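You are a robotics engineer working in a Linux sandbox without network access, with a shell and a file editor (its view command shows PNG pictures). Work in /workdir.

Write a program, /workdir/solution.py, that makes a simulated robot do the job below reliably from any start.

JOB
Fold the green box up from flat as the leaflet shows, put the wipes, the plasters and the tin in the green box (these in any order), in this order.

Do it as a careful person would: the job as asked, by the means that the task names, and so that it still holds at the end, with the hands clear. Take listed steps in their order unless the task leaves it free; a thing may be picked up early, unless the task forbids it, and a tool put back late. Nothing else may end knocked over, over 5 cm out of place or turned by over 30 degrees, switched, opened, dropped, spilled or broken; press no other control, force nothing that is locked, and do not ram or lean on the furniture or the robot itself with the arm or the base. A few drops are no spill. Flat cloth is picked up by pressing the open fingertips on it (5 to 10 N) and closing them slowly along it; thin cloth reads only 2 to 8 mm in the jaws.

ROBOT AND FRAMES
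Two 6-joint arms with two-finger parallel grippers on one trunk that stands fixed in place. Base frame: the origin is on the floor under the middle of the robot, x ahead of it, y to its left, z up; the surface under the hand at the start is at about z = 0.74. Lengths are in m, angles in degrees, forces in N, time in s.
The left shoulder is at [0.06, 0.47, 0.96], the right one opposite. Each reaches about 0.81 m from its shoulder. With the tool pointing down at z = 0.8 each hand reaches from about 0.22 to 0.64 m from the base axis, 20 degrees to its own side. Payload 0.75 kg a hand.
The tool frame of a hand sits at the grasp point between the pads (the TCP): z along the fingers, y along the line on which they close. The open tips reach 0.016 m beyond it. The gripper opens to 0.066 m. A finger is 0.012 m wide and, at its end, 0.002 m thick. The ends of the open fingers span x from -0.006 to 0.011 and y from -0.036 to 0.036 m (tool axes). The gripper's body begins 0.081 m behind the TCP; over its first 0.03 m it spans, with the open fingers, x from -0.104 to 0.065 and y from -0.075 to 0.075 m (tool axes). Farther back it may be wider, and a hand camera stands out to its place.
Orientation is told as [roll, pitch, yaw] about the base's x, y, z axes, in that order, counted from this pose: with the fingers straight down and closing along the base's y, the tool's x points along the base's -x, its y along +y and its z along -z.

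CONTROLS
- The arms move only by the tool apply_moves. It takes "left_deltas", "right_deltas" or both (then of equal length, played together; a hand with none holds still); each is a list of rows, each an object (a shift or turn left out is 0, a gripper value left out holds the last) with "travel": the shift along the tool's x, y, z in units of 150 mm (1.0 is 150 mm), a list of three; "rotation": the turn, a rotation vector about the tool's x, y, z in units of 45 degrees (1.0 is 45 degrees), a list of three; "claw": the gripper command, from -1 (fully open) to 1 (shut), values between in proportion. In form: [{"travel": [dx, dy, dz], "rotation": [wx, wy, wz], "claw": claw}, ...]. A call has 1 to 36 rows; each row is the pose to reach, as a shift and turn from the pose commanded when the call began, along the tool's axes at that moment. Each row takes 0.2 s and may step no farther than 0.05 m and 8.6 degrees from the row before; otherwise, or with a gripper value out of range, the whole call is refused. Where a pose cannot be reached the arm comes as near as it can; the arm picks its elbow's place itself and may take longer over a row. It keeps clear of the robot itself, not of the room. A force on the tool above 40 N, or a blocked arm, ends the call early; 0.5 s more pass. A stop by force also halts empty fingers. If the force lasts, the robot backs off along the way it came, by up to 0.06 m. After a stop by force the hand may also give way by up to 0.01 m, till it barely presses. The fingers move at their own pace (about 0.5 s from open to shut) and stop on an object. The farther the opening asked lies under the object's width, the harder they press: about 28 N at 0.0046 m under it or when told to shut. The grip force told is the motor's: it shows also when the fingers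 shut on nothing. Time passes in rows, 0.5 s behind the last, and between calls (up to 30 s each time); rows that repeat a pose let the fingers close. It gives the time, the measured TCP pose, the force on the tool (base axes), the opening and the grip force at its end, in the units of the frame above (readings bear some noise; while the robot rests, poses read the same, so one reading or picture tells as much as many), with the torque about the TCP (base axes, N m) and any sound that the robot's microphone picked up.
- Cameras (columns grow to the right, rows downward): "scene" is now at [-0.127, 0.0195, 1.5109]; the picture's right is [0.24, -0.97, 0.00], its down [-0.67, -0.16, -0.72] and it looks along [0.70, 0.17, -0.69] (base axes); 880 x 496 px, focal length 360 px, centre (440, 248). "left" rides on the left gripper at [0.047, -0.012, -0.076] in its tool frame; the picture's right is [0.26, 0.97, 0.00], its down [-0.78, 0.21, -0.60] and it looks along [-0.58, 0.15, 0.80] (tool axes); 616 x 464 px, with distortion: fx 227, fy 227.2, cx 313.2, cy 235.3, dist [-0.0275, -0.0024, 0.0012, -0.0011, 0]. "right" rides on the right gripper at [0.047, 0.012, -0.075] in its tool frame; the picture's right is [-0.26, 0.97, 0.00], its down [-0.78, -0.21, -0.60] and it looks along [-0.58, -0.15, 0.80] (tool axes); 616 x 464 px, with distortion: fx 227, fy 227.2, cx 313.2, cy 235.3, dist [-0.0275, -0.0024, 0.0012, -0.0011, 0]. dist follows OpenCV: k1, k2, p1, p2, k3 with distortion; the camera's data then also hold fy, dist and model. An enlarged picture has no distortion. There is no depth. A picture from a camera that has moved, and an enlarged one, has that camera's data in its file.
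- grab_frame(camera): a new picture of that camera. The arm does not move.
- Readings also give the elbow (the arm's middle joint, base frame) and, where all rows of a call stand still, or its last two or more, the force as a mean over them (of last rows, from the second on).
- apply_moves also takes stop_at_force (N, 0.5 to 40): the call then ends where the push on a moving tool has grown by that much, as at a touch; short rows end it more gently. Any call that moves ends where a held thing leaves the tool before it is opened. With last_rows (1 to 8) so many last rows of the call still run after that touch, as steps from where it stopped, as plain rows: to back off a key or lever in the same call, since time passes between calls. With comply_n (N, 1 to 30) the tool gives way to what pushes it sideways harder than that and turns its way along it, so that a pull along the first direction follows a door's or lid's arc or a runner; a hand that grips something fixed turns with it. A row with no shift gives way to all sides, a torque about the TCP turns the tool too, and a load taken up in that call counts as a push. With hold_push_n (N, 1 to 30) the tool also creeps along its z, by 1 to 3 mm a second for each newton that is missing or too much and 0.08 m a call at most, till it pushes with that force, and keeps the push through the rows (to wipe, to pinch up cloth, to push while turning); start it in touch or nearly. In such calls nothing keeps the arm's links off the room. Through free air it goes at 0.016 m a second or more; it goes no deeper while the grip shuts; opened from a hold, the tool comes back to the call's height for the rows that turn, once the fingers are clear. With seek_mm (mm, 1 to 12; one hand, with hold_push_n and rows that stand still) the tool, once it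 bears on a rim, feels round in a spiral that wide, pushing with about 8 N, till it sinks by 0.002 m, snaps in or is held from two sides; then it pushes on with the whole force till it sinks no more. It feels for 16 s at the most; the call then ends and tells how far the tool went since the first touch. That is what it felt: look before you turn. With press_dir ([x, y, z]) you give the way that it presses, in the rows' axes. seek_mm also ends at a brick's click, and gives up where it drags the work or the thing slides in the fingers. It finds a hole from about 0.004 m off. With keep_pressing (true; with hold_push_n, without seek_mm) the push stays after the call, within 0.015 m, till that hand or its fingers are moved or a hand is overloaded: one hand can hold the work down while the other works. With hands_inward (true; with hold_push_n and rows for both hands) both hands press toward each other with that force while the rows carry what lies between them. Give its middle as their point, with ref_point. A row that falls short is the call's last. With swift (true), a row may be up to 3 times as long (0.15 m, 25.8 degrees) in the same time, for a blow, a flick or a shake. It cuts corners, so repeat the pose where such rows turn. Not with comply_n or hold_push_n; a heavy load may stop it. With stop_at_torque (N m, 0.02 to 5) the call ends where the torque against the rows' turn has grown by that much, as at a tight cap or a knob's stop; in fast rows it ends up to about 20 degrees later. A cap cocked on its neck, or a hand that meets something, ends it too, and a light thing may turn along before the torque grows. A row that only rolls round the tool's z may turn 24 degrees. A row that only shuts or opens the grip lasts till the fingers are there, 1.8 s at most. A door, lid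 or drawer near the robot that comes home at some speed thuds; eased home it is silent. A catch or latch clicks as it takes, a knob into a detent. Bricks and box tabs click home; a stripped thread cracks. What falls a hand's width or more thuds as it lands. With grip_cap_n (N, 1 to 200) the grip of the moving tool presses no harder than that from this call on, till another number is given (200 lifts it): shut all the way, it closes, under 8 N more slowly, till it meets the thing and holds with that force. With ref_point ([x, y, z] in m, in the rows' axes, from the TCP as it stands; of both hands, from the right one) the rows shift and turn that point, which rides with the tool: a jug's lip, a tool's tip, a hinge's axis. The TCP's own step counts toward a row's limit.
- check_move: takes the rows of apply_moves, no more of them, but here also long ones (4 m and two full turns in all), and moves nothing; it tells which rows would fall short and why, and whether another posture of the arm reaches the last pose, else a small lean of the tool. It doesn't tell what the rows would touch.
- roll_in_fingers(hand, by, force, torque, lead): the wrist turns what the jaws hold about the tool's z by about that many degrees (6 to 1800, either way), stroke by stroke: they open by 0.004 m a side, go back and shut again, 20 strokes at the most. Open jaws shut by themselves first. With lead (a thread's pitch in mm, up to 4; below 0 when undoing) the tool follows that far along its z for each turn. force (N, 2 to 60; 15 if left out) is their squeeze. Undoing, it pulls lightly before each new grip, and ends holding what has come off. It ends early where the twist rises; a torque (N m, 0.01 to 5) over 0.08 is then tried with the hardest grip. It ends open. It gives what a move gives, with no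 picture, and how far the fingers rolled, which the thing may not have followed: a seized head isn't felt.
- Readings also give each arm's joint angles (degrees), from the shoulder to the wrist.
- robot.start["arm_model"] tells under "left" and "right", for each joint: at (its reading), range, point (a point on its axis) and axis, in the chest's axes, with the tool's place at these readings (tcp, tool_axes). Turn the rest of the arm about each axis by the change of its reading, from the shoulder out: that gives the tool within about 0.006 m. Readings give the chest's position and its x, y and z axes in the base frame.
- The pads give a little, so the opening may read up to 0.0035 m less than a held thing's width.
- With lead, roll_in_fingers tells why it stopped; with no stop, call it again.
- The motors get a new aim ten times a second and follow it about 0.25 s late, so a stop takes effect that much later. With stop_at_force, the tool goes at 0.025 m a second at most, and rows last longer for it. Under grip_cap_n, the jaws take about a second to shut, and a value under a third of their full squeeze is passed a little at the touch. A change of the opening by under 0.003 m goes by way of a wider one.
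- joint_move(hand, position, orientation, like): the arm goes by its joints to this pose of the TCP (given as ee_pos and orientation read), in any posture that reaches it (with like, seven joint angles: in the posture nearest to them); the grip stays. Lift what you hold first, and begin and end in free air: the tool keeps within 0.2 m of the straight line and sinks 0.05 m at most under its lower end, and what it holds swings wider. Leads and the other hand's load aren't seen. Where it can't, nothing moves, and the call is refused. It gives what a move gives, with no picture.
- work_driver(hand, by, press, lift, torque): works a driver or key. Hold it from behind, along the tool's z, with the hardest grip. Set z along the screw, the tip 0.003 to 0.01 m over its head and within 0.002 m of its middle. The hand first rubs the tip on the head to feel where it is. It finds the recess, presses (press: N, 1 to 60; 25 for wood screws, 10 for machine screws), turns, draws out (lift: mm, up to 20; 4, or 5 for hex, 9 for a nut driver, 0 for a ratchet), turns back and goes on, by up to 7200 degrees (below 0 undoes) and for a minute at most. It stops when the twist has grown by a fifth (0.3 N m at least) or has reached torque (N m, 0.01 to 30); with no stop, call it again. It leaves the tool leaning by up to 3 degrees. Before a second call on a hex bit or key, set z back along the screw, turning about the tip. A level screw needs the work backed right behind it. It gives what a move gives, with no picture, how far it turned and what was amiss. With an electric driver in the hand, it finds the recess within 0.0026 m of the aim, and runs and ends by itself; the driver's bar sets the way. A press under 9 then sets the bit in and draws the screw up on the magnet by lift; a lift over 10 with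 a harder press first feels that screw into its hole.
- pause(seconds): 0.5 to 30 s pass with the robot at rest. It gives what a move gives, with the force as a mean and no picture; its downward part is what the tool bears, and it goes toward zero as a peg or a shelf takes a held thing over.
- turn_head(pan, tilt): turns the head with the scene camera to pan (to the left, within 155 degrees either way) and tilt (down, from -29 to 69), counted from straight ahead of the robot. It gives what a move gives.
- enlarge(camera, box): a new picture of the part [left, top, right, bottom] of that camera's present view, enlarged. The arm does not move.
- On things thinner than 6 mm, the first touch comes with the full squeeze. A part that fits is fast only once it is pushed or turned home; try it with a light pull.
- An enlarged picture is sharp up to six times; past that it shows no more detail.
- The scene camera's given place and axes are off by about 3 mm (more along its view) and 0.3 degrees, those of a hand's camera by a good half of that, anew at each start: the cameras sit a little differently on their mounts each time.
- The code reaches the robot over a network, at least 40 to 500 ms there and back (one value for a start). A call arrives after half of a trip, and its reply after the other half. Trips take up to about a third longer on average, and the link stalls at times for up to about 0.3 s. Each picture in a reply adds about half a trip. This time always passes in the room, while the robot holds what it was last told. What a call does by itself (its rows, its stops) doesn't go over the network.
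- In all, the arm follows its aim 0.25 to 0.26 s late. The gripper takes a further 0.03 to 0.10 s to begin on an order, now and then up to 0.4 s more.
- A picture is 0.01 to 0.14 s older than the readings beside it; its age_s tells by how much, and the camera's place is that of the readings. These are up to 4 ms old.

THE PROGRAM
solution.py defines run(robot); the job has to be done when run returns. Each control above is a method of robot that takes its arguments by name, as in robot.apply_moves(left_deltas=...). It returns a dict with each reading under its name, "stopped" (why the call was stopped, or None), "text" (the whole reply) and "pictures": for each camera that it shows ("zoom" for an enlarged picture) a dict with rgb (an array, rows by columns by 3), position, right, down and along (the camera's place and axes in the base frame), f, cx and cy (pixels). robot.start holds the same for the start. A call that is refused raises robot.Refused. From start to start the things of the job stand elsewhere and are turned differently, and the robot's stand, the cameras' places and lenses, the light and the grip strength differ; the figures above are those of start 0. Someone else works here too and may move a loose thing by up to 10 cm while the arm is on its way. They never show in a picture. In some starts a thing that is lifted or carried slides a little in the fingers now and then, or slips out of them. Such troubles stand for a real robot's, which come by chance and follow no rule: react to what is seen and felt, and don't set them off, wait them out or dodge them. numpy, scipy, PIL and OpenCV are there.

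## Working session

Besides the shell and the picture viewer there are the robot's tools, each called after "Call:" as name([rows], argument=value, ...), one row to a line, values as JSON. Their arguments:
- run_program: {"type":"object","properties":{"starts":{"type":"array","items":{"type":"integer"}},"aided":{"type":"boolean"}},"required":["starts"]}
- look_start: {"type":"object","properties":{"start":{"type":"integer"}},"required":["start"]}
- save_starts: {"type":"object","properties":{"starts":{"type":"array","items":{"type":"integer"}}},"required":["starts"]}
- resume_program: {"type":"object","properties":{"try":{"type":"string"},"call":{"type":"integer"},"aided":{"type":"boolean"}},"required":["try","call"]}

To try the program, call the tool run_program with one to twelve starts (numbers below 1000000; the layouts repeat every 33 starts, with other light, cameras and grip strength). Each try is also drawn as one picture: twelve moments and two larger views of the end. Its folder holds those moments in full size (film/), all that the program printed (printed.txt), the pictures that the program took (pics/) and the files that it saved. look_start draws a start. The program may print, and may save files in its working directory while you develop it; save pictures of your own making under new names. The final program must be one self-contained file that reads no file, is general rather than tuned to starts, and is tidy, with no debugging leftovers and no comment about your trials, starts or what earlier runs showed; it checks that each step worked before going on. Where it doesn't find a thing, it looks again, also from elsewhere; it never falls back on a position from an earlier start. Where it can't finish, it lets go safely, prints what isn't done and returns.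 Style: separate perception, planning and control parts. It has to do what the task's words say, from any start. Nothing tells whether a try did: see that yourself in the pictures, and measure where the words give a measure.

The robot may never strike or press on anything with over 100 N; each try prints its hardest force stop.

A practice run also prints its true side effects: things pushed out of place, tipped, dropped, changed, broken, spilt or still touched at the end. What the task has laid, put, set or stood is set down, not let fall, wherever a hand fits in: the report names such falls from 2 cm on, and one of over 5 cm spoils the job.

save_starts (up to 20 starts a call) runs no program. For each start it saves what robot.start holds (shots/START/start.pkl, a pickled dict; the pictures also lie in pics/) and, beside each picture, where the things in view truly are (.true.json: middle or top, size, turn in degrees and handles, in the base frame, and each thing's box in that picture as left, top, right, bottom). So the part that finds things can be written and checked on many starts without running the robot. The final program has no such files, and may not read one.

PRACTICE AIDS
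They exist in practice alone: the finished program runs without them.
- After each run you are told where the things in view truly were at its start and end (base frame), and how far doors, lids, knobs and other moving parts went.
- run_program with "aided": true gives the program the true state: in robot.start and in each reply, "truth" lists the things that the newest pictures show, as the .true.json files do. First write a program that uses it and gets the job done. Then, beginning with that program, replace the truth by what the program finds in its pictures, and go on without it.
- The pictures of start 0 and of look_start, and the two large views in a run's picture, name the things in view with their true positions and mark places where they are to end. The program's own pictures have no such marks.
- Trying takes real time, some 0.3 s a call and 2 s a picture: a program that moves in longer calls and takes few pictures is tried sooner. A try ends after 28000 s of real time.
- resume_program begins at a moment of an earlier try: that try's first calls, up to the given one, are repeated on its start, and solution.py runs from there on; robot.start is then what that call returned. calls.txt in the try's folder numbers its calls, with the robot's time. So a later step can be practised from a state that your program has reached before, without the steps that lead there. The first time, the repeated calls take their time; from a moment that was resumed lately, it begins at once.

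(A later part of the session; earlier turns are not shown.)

```bash
cd /workdir; cat src/e_plan.py
```

```text
# ---------------------------------------------------------------------------------------------
# PLANNING
# ---------------------------------------------------------------------------------------------

TRAVEL_Z = TABLE_Z + 0.115
INNER, BETWEEN = -1, 0
WALL_BEND, EAR_BEND, TIPPING = 155, 155, 100
PUSH_OVER = ((-6, 86, -10, 66), (-32, 76, -18, 66), (-38, 69, -26, 66), (-38, 68, -28, 46))
ROLL_IN, ROLL_CURLED = (tuple((x, z, roll, (2.5 - x) / np.cos(roll * RAD)) for x, z, roll in keys) for keys in (
    ((-39, 60, -26), (-37, 49, -20), (-33, 40, -14), (-35, 28, -6), (-34, 18, 0), (-27, 14, 0), (-20, 15, 0),
     (-14, 17, 0), (-10, 21, 0)),
    ((-20, 69, -30), (-16, 64, -28), (-13.8, 58, -18), (-11.3, 51, -6), (-7.9, 44, 2), (-7.9, 30, 2))))


def above(pose, distance):
    p, R = pose[:2]
    return p - R[:, 2] * distance, R


def at_height(pose, z, slant=0.0):
    """The pose straight above another, or drawn back a little toward the side that the hand leans to."""
    p, R = pose[:2]
    return p + (z - p[2]) * (Z - slant * R[:, 2] * [1, 1, 0]), R


class Section:
    """The upright plane across a crease of the base: x outward from the crease and z up, in millimetres."""

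    def __init__(self, box, side):
        outward = SIGN[side] * (Y if side in "FB" else X)
        self.origin = box.point("base", outward * [HALF_LENGTH, HALF_WIDTH, 0] * MM)
        self.outward = box.R @ outward
        self.axis, self.upright = np.cross(self.outward, Z), tool_axes(-Z, self.outward)

    def measure(self, point):
        return (point - self.origin) @ self.outward / MM, (point[2] - self.origin[2]) / MM

    def hold(self, finger, x, z, roll, width):
        """The waypoint with this fingertip at (x, z); a positive roll lifts the outer finger."""
        lean = rot(self.axis, roll)
        offset = self.outward * x + Z * z - finger * lean @ self.outward * width / 2
        return self.origin + offset * MM, lean @ self.upright, width * MM

    def path(self, finger, *keys):
        """Waypoints from key to key, each (x, z, roll, width)."""
        way = []
        for a, b in zip(np.array(keys), np.array(keys[1:])):
            x, z, roll, width = np.abs(b - a)
            count = int(max(1, width // 4, np.ceil(roll / 5), np.ceil(np.hypot(x, z) / 5)))
            way += [self.hold(finger, *key) for key in np.linspace(a, b, count + 1)[1:]]
        return way


def press_pose(box, x):
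    """Both open fingertips on the flat card, x along the box."""
    return box.point("base", [x * MM, 0, CARD / 2]), box.R @ R_DOWN


def bend_pose(box, wall, angle):
    return Section(box, wall).hold(BETWEEN, *polar(46, angle), np.clip(angle - 90, -15, 38), 0)[:2]


def ear_pose(box, ear, angle):
    box, sx, sy = box.folded(**{ear: angle}), SIGN[ear[0]], SIGN[ear[1]]
    R = box.frames[ear][1]
    return box.point(ear, np.array([134 * sx, 96 * sy, 0]) * MM), tool_axes(-sy * R[:, 1], R[:, 2])


def wall_grasp(box, wall, x=0, height=32, pitch=0):
    """A hold on a long wall, with the hand's camera toward the side that the hand leans to."""
    R, sy = box.frames[wall][1], SIGN[wall]
    axes = tool_axes(R @ [np.sin(pitch * RAD), -sy * np.cos(pitch * RAD), 0], R[:, 2])
    axes = axes @ HALF_TURN if axes[:, 0] @ R[:, 0] * pitch > 0 else axes
    return box.point(wall, np.array([x, sy * (HALF_WIDTH + height), 0]) * MM), axes


def tipped(box, end, angle, points):
    """Points of the box when it is tipped onto one end, and the turn that takes them there."""
    crease, lean = Section(box, end).origin, rot(box.R[:, 1] * SIGN[end], angle)
    return crease + (points - crease) @ lean.T + Z * 2 * MM * min(1, angle / 20), lean


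def tip_pose(box, end, wall, angle):
    p, R = wall_grasp(box, wall, 20 * SIGN[end], 22, 40 * SIGN[end])
    p, lean = tipped(box, end, angle, p)
    return p, lean @ R


def anchor_pose(box, end, lean, x, z, roll=0):
    """Both fingertips side by side over one end, with the hand leaning outward and its camera looking in."""
    section = Section(box, end)
    R = rot(box.R[:, 0], roll) @ rot(section.axis, -lean) @ tool_axes(-Z, section.axis)
    return section.origin + (section.outward * x + Z * z) * MM, R


def ear_hold(box, end, lean, along):
    """The waypoint with a fingertip on the sloping top of each ear of one end, this far along the ears."""
    front, back = (box.point(end + wall, np.array([(95 + along) * SIGN[end], (132.5 - 0.532 * along) * SIGN[wall], 0]) * MM)
                   for wall in "FB")
    apart = np.linalg.norm(back - front)
    roll = np.arcsin((back - front)[2] / apart) / RAD
    return (front + back) / 2, anchor_pose(box, end, lean, 0, 0, roll)[1], apart - 0.002


def end_pose(box, end, y, z):
    """The fingers across the double wall of one end, y along that wall."""
    p, R, _ = Section(box, end).hold(BETWEEN, -3.2, z, 0, 0)
    return p + box.R[:, 1] * y * MM, R


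def is_curled(box, end):
    return box.angle[end + "t"] + box.angle[end + "i"] > 85


def lift_keys(box, end):
    """Keys that come down behind a raised flap and carry it up along its arc."""
    if is_curled(box, end):
        arc = [polar(48, angle) + polar(66, 145) + [3, 0] for angle in np.linspace(box.angle[end + "o"] - 20, 70, 4)]
        return [(*point, -35, 66) for point in [arc[0] + [0, 55], *arc]] + [PUSH_OVER[-1]]
    x, z = Section(box, end).measure(box.point(end + "i", X * SIGN[end] * 0.2192))
    slope = np.arctan2(z, x) / RAD
    arc = [polar(np.hypot(x, z), angle) + [2, -16] for angle in np.linspace(slope, max(slope, 60), 3)]
    points = [(x + 14, max(z + 25, 110)), (x + 14, z - 16), *arc]
    return [(*point, -18, 66) for point in points] + [PUSH_OVER[0]]


def other(side):
    return {"L": "R", "R": "L", "F": "B", "B": "F"}[side]


class Way:
    """One way to do a step: the hand's key poses for a given box, the first of them in free air.

    support: points that have to lie on the table; swept: for each later key, points of the box that swing through the air.
    """

    def __init__(self, hand, keys, flip=False, support=(), swept=(), **options):
        self.hand, self.options, self.support, self.swept = hand, options, np.array(support), np.array(swept)
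        self.points = np.array([key[0] for key in keys])
        self.points[0, 2] = max(self.points[0, 2], TRAVEL_Z)
        self.axes = np.array([key[1] for key in keys]) @ (HALF_TURN if flip else np.eye(3))

    def start(self, box):
        return box.R @ self.points[0] + box.p * [1, 1, 0], box.R @ self.axes[0]


def either_way(hand, keys, **options):
    return [Way(hand, keys, flip, **options) for flip in (False, True)]


def far_corners(box, part, angles):
    """For each angle of a wall or an ear, the corners of the ears that swing widest with it."""
    ears = [ear for ear in EARS if ear.endswith(part)]
    return [np.concatenate([box.folded(**{part: angle}).point(ear, PANELS[ear]["corners"][3:]) for ear in ears])
            for angle in angles]


def lift_ways(box, wall):
    section = Section(box, wall)
    keys = [section.hold(INNER, -4.5, z, roll, 66) for z, roll in ((70, 0), (0, -2), (0, 20), (0, 45))]
    return [either_way("left", keys, support=[section.origin + section.outward * 0.06],
                       swept=far_corners(box, wall, (35, 60, 100)))]


def bend_ways(box, wall):
    angles = (box.angle[wall], 90, 128, WALL_BEND)
    keys = [bend_pose(box, wall, angle) for angle in angles]
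    return [either_way("left", [above(keys[0], 0.06)] + keys, swept=far_corners(box, wall, angles))]


def ear_ways(box, ear):
    keys = [ear_pose(box, ear, angle) for angle in np.linspace(box.angle[ear], EAR_BEND, 5)]
    return [either_way("left", [above(keys[0], 0.07)] + keys)]


def tip_ways(box, end):
    far = other(end)
    outline = np.concatenate([box.point(name, PANELS[name]["corners"]) for name in (far + "i", far + "F", far + "B")])
    angles = np.linspace(0, TIPPING, 5)
    rising = [box.folded(**{end + "o": angle}).point(end + "i", PANELS[end + "i"]["corners"]) for angle in (14, 22, 30)]
    swept = [np.concatenate([tipped(box, end, angle, outline)[0], *rising]) for angle in angles]
    support = [box.point("base", X * SIGN[end] * 0.15)]
    ways = []
    for wall in "FB":
        keys = [tip_pose(box, end, wall, angle) for angle in angles]
        ways.append(Way("left", [above(keys[0], 0.08)] + keys, support=support, swept=swept, wall=wall))
    return [ways]


def tuck_ways(box, end):
    section, keys = Section(box, end), [*lift_keys(box, end)[:2], *PUSH_OVER[::2], *ROLL_IN[2::3]]
    anchors = [Way("right", [anchor_pose(box, other(end), lean, x, z) for x, z in ((15, 105), (0, 38))], lean=lean)
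               for lean in (15, 22, 30)]
    return [either_way("left", [section.hold(INNER, *key) for key in keys]), anchors]


def press_ways(box, end):
    return [either_way("left", [end_pose(box, end, 0, z) for z in (125, 58)])]


def carry_ways(box):
    """Ways to move the box: by a wall that stands, else by pressing on the card, which cannot turn it."""
    walls = [wall for wall in "FB" if box.angle[wall] > 65]
    grasps = [(wall_grasp(box, wall, height=36), dict(wall=wall)) for wall in walls]
    presses = [(press_pose(box, x), dict(x=x)) for x in (0, -65, 65, -190, 190)]
    return [way for pose, options in grasps or presses for way in either_way("left", [above(pose, 0.07), pose], **options)]


class Step:
    """One fold: its kind, the part that it works on, and the crease angles that it should leave."""

    def __init__(self, kind, part, result):
        self.kind, self.part, self.result, self.name = kind, part, result, f"{kind} {part}"
        self.touches = ALL_PARTS if kind == "tuck" else (part,)

    def has_advanced(self, before, after):
        if self.kind in ("tuck", "press"):
            return is_locked(after, self.part)
        return all(after.angle[name] > before.angle[name] + 3 for name in self.result)

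    def ways(self, box):
        """For each hand that takes part, its possible ways, with the box at the origin."""
        build = {"pinch": lift_ways, "raise": lift_ways, "bend": bend_ways, "ear": ear_ways, "tip": tip_ways,
                 "tuck": tuck_ways, "press": press_ways}[self.kind]
        return build(box.moved([0, 0, 0]), self.part)


def locked_angles(end):
    return {end + part: angle for part, angle in zip("otiFB", (89.5, 80, 99, 89.5, 89.5))}


def curled_angles(end):
    return {end + part: angle for part, angle in zip("oti", (50, 39, 65))}


def is_locked(box, end):
    return box.angle[end + "o"] > 80 and box.angle[end + "t"] + box.angle[end + "i"] > 165


def sprung_back(box):
    """The angles to which the creases return when the hands leave the box."""
    free = [end for end in "LR" if not is_locked(box, end)]
    most = {end + part: angle for end in free for part, angle in zip("oFB", (50, 79, 79))}
    most |= dict.fromkeys("FB", 77) if len(free) == 2 else {}
    return {name: min(box.angle[name], angle) for name, angle in most.items()}


def folds_to_do(box, latched=()):
    """The folds still missing, in the leaflet's order; those within one group may come in any order."""
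    angle, groups = box.angle, []
    begun = any(angle[ear] > 40 for ear in EARS)
    for wall in sorted("FB", key=lambda name: -angle[name]):
        stages = (("pinch", 33, min(0.6 * angle[wall] + 20, 38)), ("raise", 48, 57), ("bend", 60 if begun else 70, 77))
        groups += [[Step(kind, wall, {wall: result})] for kind, done, result in stages if angle[wall] < done]
    ends = [end for end in "LR" if end not in latched and not is_locked(box, end)]
    groups.append([Step("ear", ear, {ear: 76}) for ear in EARS if ear[0] in ends and angle[ear] < 62])
    groups.append([Step("tip", end, {end + "o": 42}) for end in ends if angle[end + "o"] < 27])
    groups.append([Step("press", end, {}) for end in "LR" if end not in ends and end not in latched])
    away = box.R[:, 0] @ (box.p - SHOULDER["right"])
    for end in sorted(ends, key=lambda name: -SIGN[name] * away):
        groups.append([Step("tuck", end, dict(locked_angles(end), F=86, B=86))])
    return [group for group in groups if group]


SLOTS = {"tin": (58, -12, 0), "plasters": (5, 15, 90), "wipes": (-47, 0, 90)}
TIP_HEIGHT, BODY = 0.011, 0.097
PITCHES, ROLLS = (0, 12, -12, 24, -24, 34, -34), (0, 9, -9, 15, -15, 19, -19)
PLAYS, RELEASE = (0.018, 0.011, 0.007), 0.006


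def gripper_points(opening):
    """Points on the backs of the fingers and on the underside of the body, in tool axes from the fingertips."""
    fingers = [(sx * (0.008 + 0.1 * up), sy * (opening / 2 + 0.002 + 0.25 * up), -up)
               for up in np.linspace(0, BODY, 13) for sx in (-1, 0, 1) for sy in (-1, 1)]
    body = [(x, y, -BODY) for x in np.linspace(-0.108, 0.061, 12) for y in (-0.035, 0, 0.035)]
    return np.array(fingers + body)


class Grasp:
    """A hold across a thing: the hand's spin about the upright, its lean along and across the jaws, its opening."""

    def __init__(self, thing, spin=0, pitch=0, roll=0, play=RELEASE):
        self.spin, self.pitch, self.roll, self.opening = spin, pitch, roll, min(thing.size[1] + play, FULL_OPEN)
        self.dip = self.opening / 2 * abs(np.sin(roll * RAD))
        self.height = max(TIP_HEIGHT, 0.003 + self.dip)
        self.play = (self.opening * np.cos(roll * RAD) - thing.size[1]) / 2
        self.fits = self.height + self.dip < thing.size[2] - 0.0055 and self.play > 0.0029 + self.dip / 8

    def pose(self, thing):
        R = rot(Z, thing.yaw + self.spin) @ R_DOWN @ rot(X, self.roll) @ rot(Y, self.pitch)
        depth = (thing.size[2] - self.height) / 2
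        return np.r_[thing.p[:2], thing.top - depth] + R[:, 2] * depth / -R[2, 2], R

    def hover(self, thing, z):
        return at_height(self.pose(thing), z, 0.4)

    def points(self, thing):
        p, R = self.pose(thing)
        return p + gripper_points(self.opening) @ R.T


def free_slot(thing, packed):
    """The thing in the box at the origin, as near to its slot as leaves room for it and for the fingers."""
    x, y, yaw = SLOTS[thing.name]
    centres = np.stack(np.meshgrid(np.arange(-64, 65, 2), np.arange(-36, 37, 3), [0]), -1).reshape(-1, 3) * MM
    away, found = np.linalg.norm(centres - np.array([x, y, 0]) * MM, axis=1), []
    for quarter in (0, 1):
        middle = thing.placed(Z * (FLOOR_Z + (CARD + thing.size[2]) / 2), rot(Z, yaw + 90 * quarter))
        filling = middle.p + (middle.edges()[::3] - middle.p) / 2
        P = centres[:, None] + np.r_[middle.edges()[::2], filling, Grasp(thing).points(middle)[:42]]
        room = np.min([Box(np.zeros(15)).room_inside(P)] + [body.distance(P) for body in packed], 0).min(1)
        rating = np.minimum(room, 0.003) - 0.03 * away - 0.002 * quarter
        found.append((rating.max(), middle.placed(middle.p + centres[rating.argmax()], middle.R)))
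    return max(found, key=lambda option: option[0])[1]


ORIGIN = np.zeros(3), np.eye(3)


def frame_of(box):
    return box.p * [1, 1, 0], box.R


def lies_in(box, thing):
    """Whether the thing lies on the floor of the box."""
    return box.room_inside(thing.p) > 0.014 and thing.bottom < FLOOR_Z + 0.012 and thing.tilt < 15


class Packing:
    """Putting one of the goods into its slot by one of the given grasps; a step like the folds."""

    def __init__(self, thing, grasps, slot):
        self.thing, self.grasps, self.slot, self.name, self.result = thing, grasps, slot, f"pack the {thing.name}", {}

    def ways(self, box):
        ways = []
        for hand, grasp in self.grasps:
            for spin in (0, 180):
                release = Grasp(self.thing, spin, grasp.pitch)
                p, R = release.pose(self.slot)
                if box.moved([0, 0, 0]).distance(release.points(self.slot)).min() > -0.003:
                    ways.append(Way(hand, [(p, R), (p, R)], grasp=grasp, release=release))
        return [ways]


HAND_PARTS = np.array([(-93, 0, -131, 42), (57, -12, -99, 22), (0, 40, -86, 55), (0, -40, -86, 55), (0, 0, -169, 61),
                       (0, 36, -16, 30), (0, -36, -16, 30)]) * MM
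LINK_RADIUS = 0.04
JOINT_LOW, JOINT_HIGH = np.array([[-175, -104, 2, -175, 6, -175], [175, 70, 178, 175, 126, 175]])
JOINT_WORTH = np.array([3, 3, 3, 3, 2, 5]) * MM
DECK_FRONT, LOW_TOP, TALL_TOP = 0.157, 0.785, 1.02
ENOUGH, WANTED = 0.010, 0.022


def read_map(field, P):
    cells = np.clip(np.round(cell_of(P)).astype(int), 0, np.array(field.shape) - 1)
    return field[cells[..., 0], cells[..., 1]]


def at_spots(spots, points):
    """Points given for a box at the origin, for the box at each spot (x, y, yaw); also the spots' turns."""
    turns = Rotation.from_rotvec(spots[:, 2:] * Z, degrees=True).as_matrix()
    return points @ turns.transpose(0, 2, 1) + spots[:, None] * [1, 1, 0], turns


class Planner:
    """Rates poses and places for the box by their margin: the least room to any limit, in metres."""

    def __init__(self, rig, table):
        self.rig, self.table, self.setbacks = rig, table, []

    def clearance(self, P, low_top=LOW_TOP):
        x, y, z = np.moveaxis(P, -1, 0)
        deck = gap(x - DECK_FRONT, np.abs(z - 0.796) - 0.026)
        off_axis = np.hypot(x - 0.06, np.abs(y) - 0.47)
        posts = np.minimum(gap(off_axis - 0.092, np.abs(z - 0.852) - 0.032), gap(off_axis - 0.03, np.abs(z - 0.95) - 0.07))
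        low, tall = gap(read_map(self.table.to_low, P), z - low_top), gap(read_map(self.table.to_tall, P), z - TALL_TOP)
        return np.minimum(np.minimum(deck, posts), np.minimum(low, tall))

    def pose_margin(self, hand, p, R, parts=HAND_PARTS):
        """Margin of a run of poses (the last array axis but the poses' own), and points on the arm's links."""
        q, spare, wrist, elbow = self.rig.belief.as_read(hand, p - R @ TIP, R)
        joints = (np.minimum(q - JOINT_LOW, JOINT_HIGH - q) * JOINT_WORTH).min(-1)
        room = self.clearance(p[..., None, :] + parts[:, :3] @ np.swapaxes(R, -1, -2)) - parts[:, 3]
        links = elbow[..., None, :] + (wrist - elbow)[..., None, :] * np.linspace(0, 1, 5)[:, None]
        near_limit = 4 * np.minimum(spare, joints + 0.006) - 0.018
        margin = np.minimum.reduce([spare, joints, near_limit, room.min(-1) + 0.005, self.clearance(links).min(-1) - LINK_RADIUS])
        smooth = (np.abs(np.diff(q, axis=-2)) < 100).all((-1, -2))
        return np.where(smooth, margin.min(-1), -1), links

    def is_clear(self, hand, path):
        """Whether a way through these joint angles keeps the hand as free as its two ends do, or free."""
        p, R = (np.array(part) for part in zip(*(chain(hand, q)[:2] for q in path)))
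        parts = (p + R @ TIP)[:, None] + HAND_PARTS[:, :3] @ R.transpose(0, 2, 1)
        room = (self.clearance(parts) - HAND_PARTS[:, 3]).min(1)
        return room.min() > min(room[0], room[-1], 0.01) - 0.008

    def way_margin(self, way, spots):
        p, turns = at_spots(spots, way.points)
        margin, links = self.pose_margin(way.hand, p, turns[:, None] @ way.axes)
        if len(way.support):
            margin = np.minimum(margin, read_map(self.table.to_rim, at_spots(spots, way.support)[0]).min(1))
        if len(way.swept):
            near = np.flatnonzero(margin > -0.02)
            swept = at_spots(spots[near], way.swept.reshape(-1, 3))[0].reshape(len(near), *way.swept.shape[:2], 1, 3)
            apart = np.linalg.norm(swept - links[near, 1:, None], axis=-1).min((1, 2, 3), initial=1) - LINK_RADIUS
            margin[near] = np.minimum.reduce([margin[near], apart, self.clearance(swept).min((1, 2, 3), initial=1)])
        return margin

    def aversion(self, step, spots):
        """A limit on the margin that is zero around the spots where this step has gone wrong."""
        apart = [np.linalg.norm(spots[:, :2] - spot[:2], axis=1) + np.abs(wrap(spots[:, 2] - spot[2])) * 1.5 * MM
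                 for name, spot in self.setbacks if name == step.name]
        return np.maximum(np.min(apart + [np.ones(len(spots))], 0) - 0.02, 0)

    def step_margin(self, step, box, spots):
        hands = [np.max([self.way_margin(way, spots) for way in ways], 0) for ways in step.ways(box)]
        return np.min(hands + [self.aversion(step, spots)], 0)

    def best_ways(self, step, box, ample=0.04):
        """The best way for each hand with the box where it is (the first with an ample margin), and their least margin."""
        def rating(way):
            return min(self.way_margin(way, box.state[None, :3])[0], ample)

        ways = [max(ways, key=rating) for ways in step.ways(box)]
        return ways, min(*map(rating, ways), self.aversion(step, box.state[None, :3])[0])

    def grasps(self, thing, bodies):
        """The best holds (hand, grasp) that keep clear of the other bodies, the most upright and roomy first."""
        plays = PLAYS if min(body.distance(thing.edges()).min() for body in bodies) < 0.025 else PLAYS[:1]
        grasps = [Grasp(thing, spin, pitch, roll, play) for spin in range(0, 360, 30 if thing.round else 180)
                  for pitch in PITCHES for roll in (ROLLS[:1] if thing.round else ROLLS) for play in plays]
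        grasps = [grasp for grasp in grasps if grasp.fits]
        keys = np.array([(grasp.pose(thing)[0], grasp.hover(thing, TRAVEL_Z)[0]) for grasp in grasps])
        axes = np.array([[grasp.pose(thing)[1]] * 2 for grasp in grasps])
        P = np.array([grasp.points(thing) for grasp in grasps])
        apart = np.min([body.distance(P) for body in bodies], 0).min(1)
        room = np.minimum(apart, self.clearance(P, np.where(gripper_points(0)[:, 2] < -0.06, LOW_TOP, 0)).min(1))
        ease = np.minimum(room + 0.002, [grasp.play for grasp in grasps]) + 0.1 * np.minimum(apart, 0.04)
        ease -= np.array([0.2 * abs(grasp.pitch) + 0.5 * abs(grasp.roll) + 12 * bool(grasp.roll) for grasp in grasps]) * MM
        rated = []
        for hand in SHOULDER:
            margin = self.pose_margin(hand, keys, axes, HAND_PARTS[4:5])[0]
            rated += [(min(margin[k], 0.025) + ease[k], hand, grasps[k]) for k in np.flatnonzero((margin > 0.002) & (room > -0.002))]
        rated.sort(key=lambda option: -option[0])
        return [(hand, grasp) for rating, hand, grasp in rated[:12] if rating > rated[0][0] - 0.008]

    def room(self, box, spots):
        """Margin of the box itself at each spot."""
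        box = box.moved([0, 0, 0])
        outline = at_spots(spots, box.place(EDGE_PANEL, EDGE_POINT)[::5])[0]
        base = at_spots(spots, box.point("base", PANELS["base"]["corners"] * 0.8))[0]
        free = np.minimum(self.clearance(outline), outline[..., 0] - 0.07).min(1)
        return np.minimum(free, read_map(self.table.to_rim, base).min(1) + 0.015)

    def routes(self, box):
        """A grid of spots around the box with, for each way to carry it, the cost and the trail to each spot."""
        axes = [np.arange(value - np.ceil(max(value - low, 0) / step) * step, max(high, value + step / 2), step)
                for value, low, high, step in ((box.p[0], 0.25, 0.52, 0.015), (box.p[1], -0.1, 0.52, 0.015))]
        spots = np.stack(np.meshgrid(*axes, box.yaw + np.arange(0, 360, 15), indexing="ij"), -1)
        index, spots = np.arange(spots[..., 0].size).reshape(spots.shape[:3]), spots.reshape(-1, 3)
        here, room = np.abs(spots - box.state[:3]).sum(1).argmin(), self.room(box, spots)
        padded = np.pad(index, ((1, 1), (1, 1), (0, 0)), constant_values=-1)
        hops = np.array(np.meshgrid(*[(-1, 0, 1)] * 3)).reshape(3, -1).T
        there = np.array([np.roll(padded, hop, (0, 1, 2))[1:-1, 1:-1].ravel() for hop in hops])
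        length = np.linalg.norm(hops, axis=1)[:, None] * 0.015 * (1 + 1000 * np.maximum(0, 0.015 - room))
        usable = np.flatnonzero(room > min(room[here], 0) - 0.015)
        routes = []
        for way in carry_ways(box.moved([0, 0, 0])):
            turning, held, wrist = "wall" in way.options, np.zeros(len(spots), bool), np.zeros(len(spots))
            tried = usable if turning else usable[spots[usable, 2] == box.yaw]
            margin = self.way_margin(way, spots[tried])
            held[tried] = margin > np.clip(margin[tried == here][0] - 0.001, -0.005, ENOUGH)
            p, turns = at_spots(spots[tried], way.points[-1:])
            wrist[tried] = self.rig.belief.as_read(way.hand, p[:, 0], turns @ way.axes[-1])[0][:, 5]
            linked = (there >= 0) & held & held[there] & (length > 0) & (np.abs(wrist - wrist[there]) < 90)
            graph = csr_matrix((length[linked], (there[linked], np.nonzero(linked)[1])), (len(spots),) * 2)
            cost, trail = dijkstra(graph, indices=here, return_predecessors=True)
            routes.append((cost + abs(way.options.get("x", 0)) * MM / 2 if held[here] else cost + np.inf, trail, way))
        return spots, routes

    def relocation(self, box, steps):
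        """Where to take the box so that as many of the steps as possible fit: way, spots to pass, margin."""
        spots, routes = self.routes(box)
        costs = np.array([cost for cost, _, _ in routes])
        chosen, shape, least = np.flatnonzero(np.isfinite(costs.min(0))), box, None
        if not len(chosen):
            return None, [], -1
        for step in steps:
            after = shape.folded(**step.result)
            margin = np.minimum(self.step_margin(step, shape, spots[chosen]),
                                np.minimum(self.room(shape, spots[chosen]), self.room(after, spots[chosen])) + 0.005)
            if least is None:
                fits, least = margin >= min(WANTED, margin.max() - 0.002), margin
            elif not (fits := margin >= WANTED).any():
                break
            chosen, least, shape = chosen[fits], np.minimum(least, margin)[fits], after
        best = (np.minimum(least, 0.04) * 20 - costs.min(0)[chosen]).argmax()
        _, trail, way = routes[costs[:, chosen[best]].argmin()]
        path = [chosen[best]]
        while trail[path[0]] >= 0:
            path.insert(0, trail[path[0]])
        path = np.c_[spots[path, :2], np.unwrap(spots[path, 2], period=360)]
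        path[1:-1] = (path[:-2] + path[1:-1] + path[2:]) / 3
        return way, path, least[best]

    def view_pose(self, hand, point, roll=0, spin=0):
        """A pose from which the hand's camera looks at the point, or None."""
        heading = np.degrees(np.arctan2(*(point - SHOULDER[hand])[1::-1]))
        for lean in (-5, 5, -15, 15, 25, 35):
            R = rot(Z, heading) @ rot(X, roll) @ rot(Y, -lean) @ rot(Z, spin) @ R_DOWN
            eye, ray = R @ [0.043, 0, -0.092], R @ [-0.5, 0, 0.87]
            p = point - eye + ray * (TABLE_Z + 0.135 + eye[2] - point[2]) / ray[2]
            if self.pose_margin(hand, p[None], R[None])[0] > WANTED:
                return p, R
        return None
```

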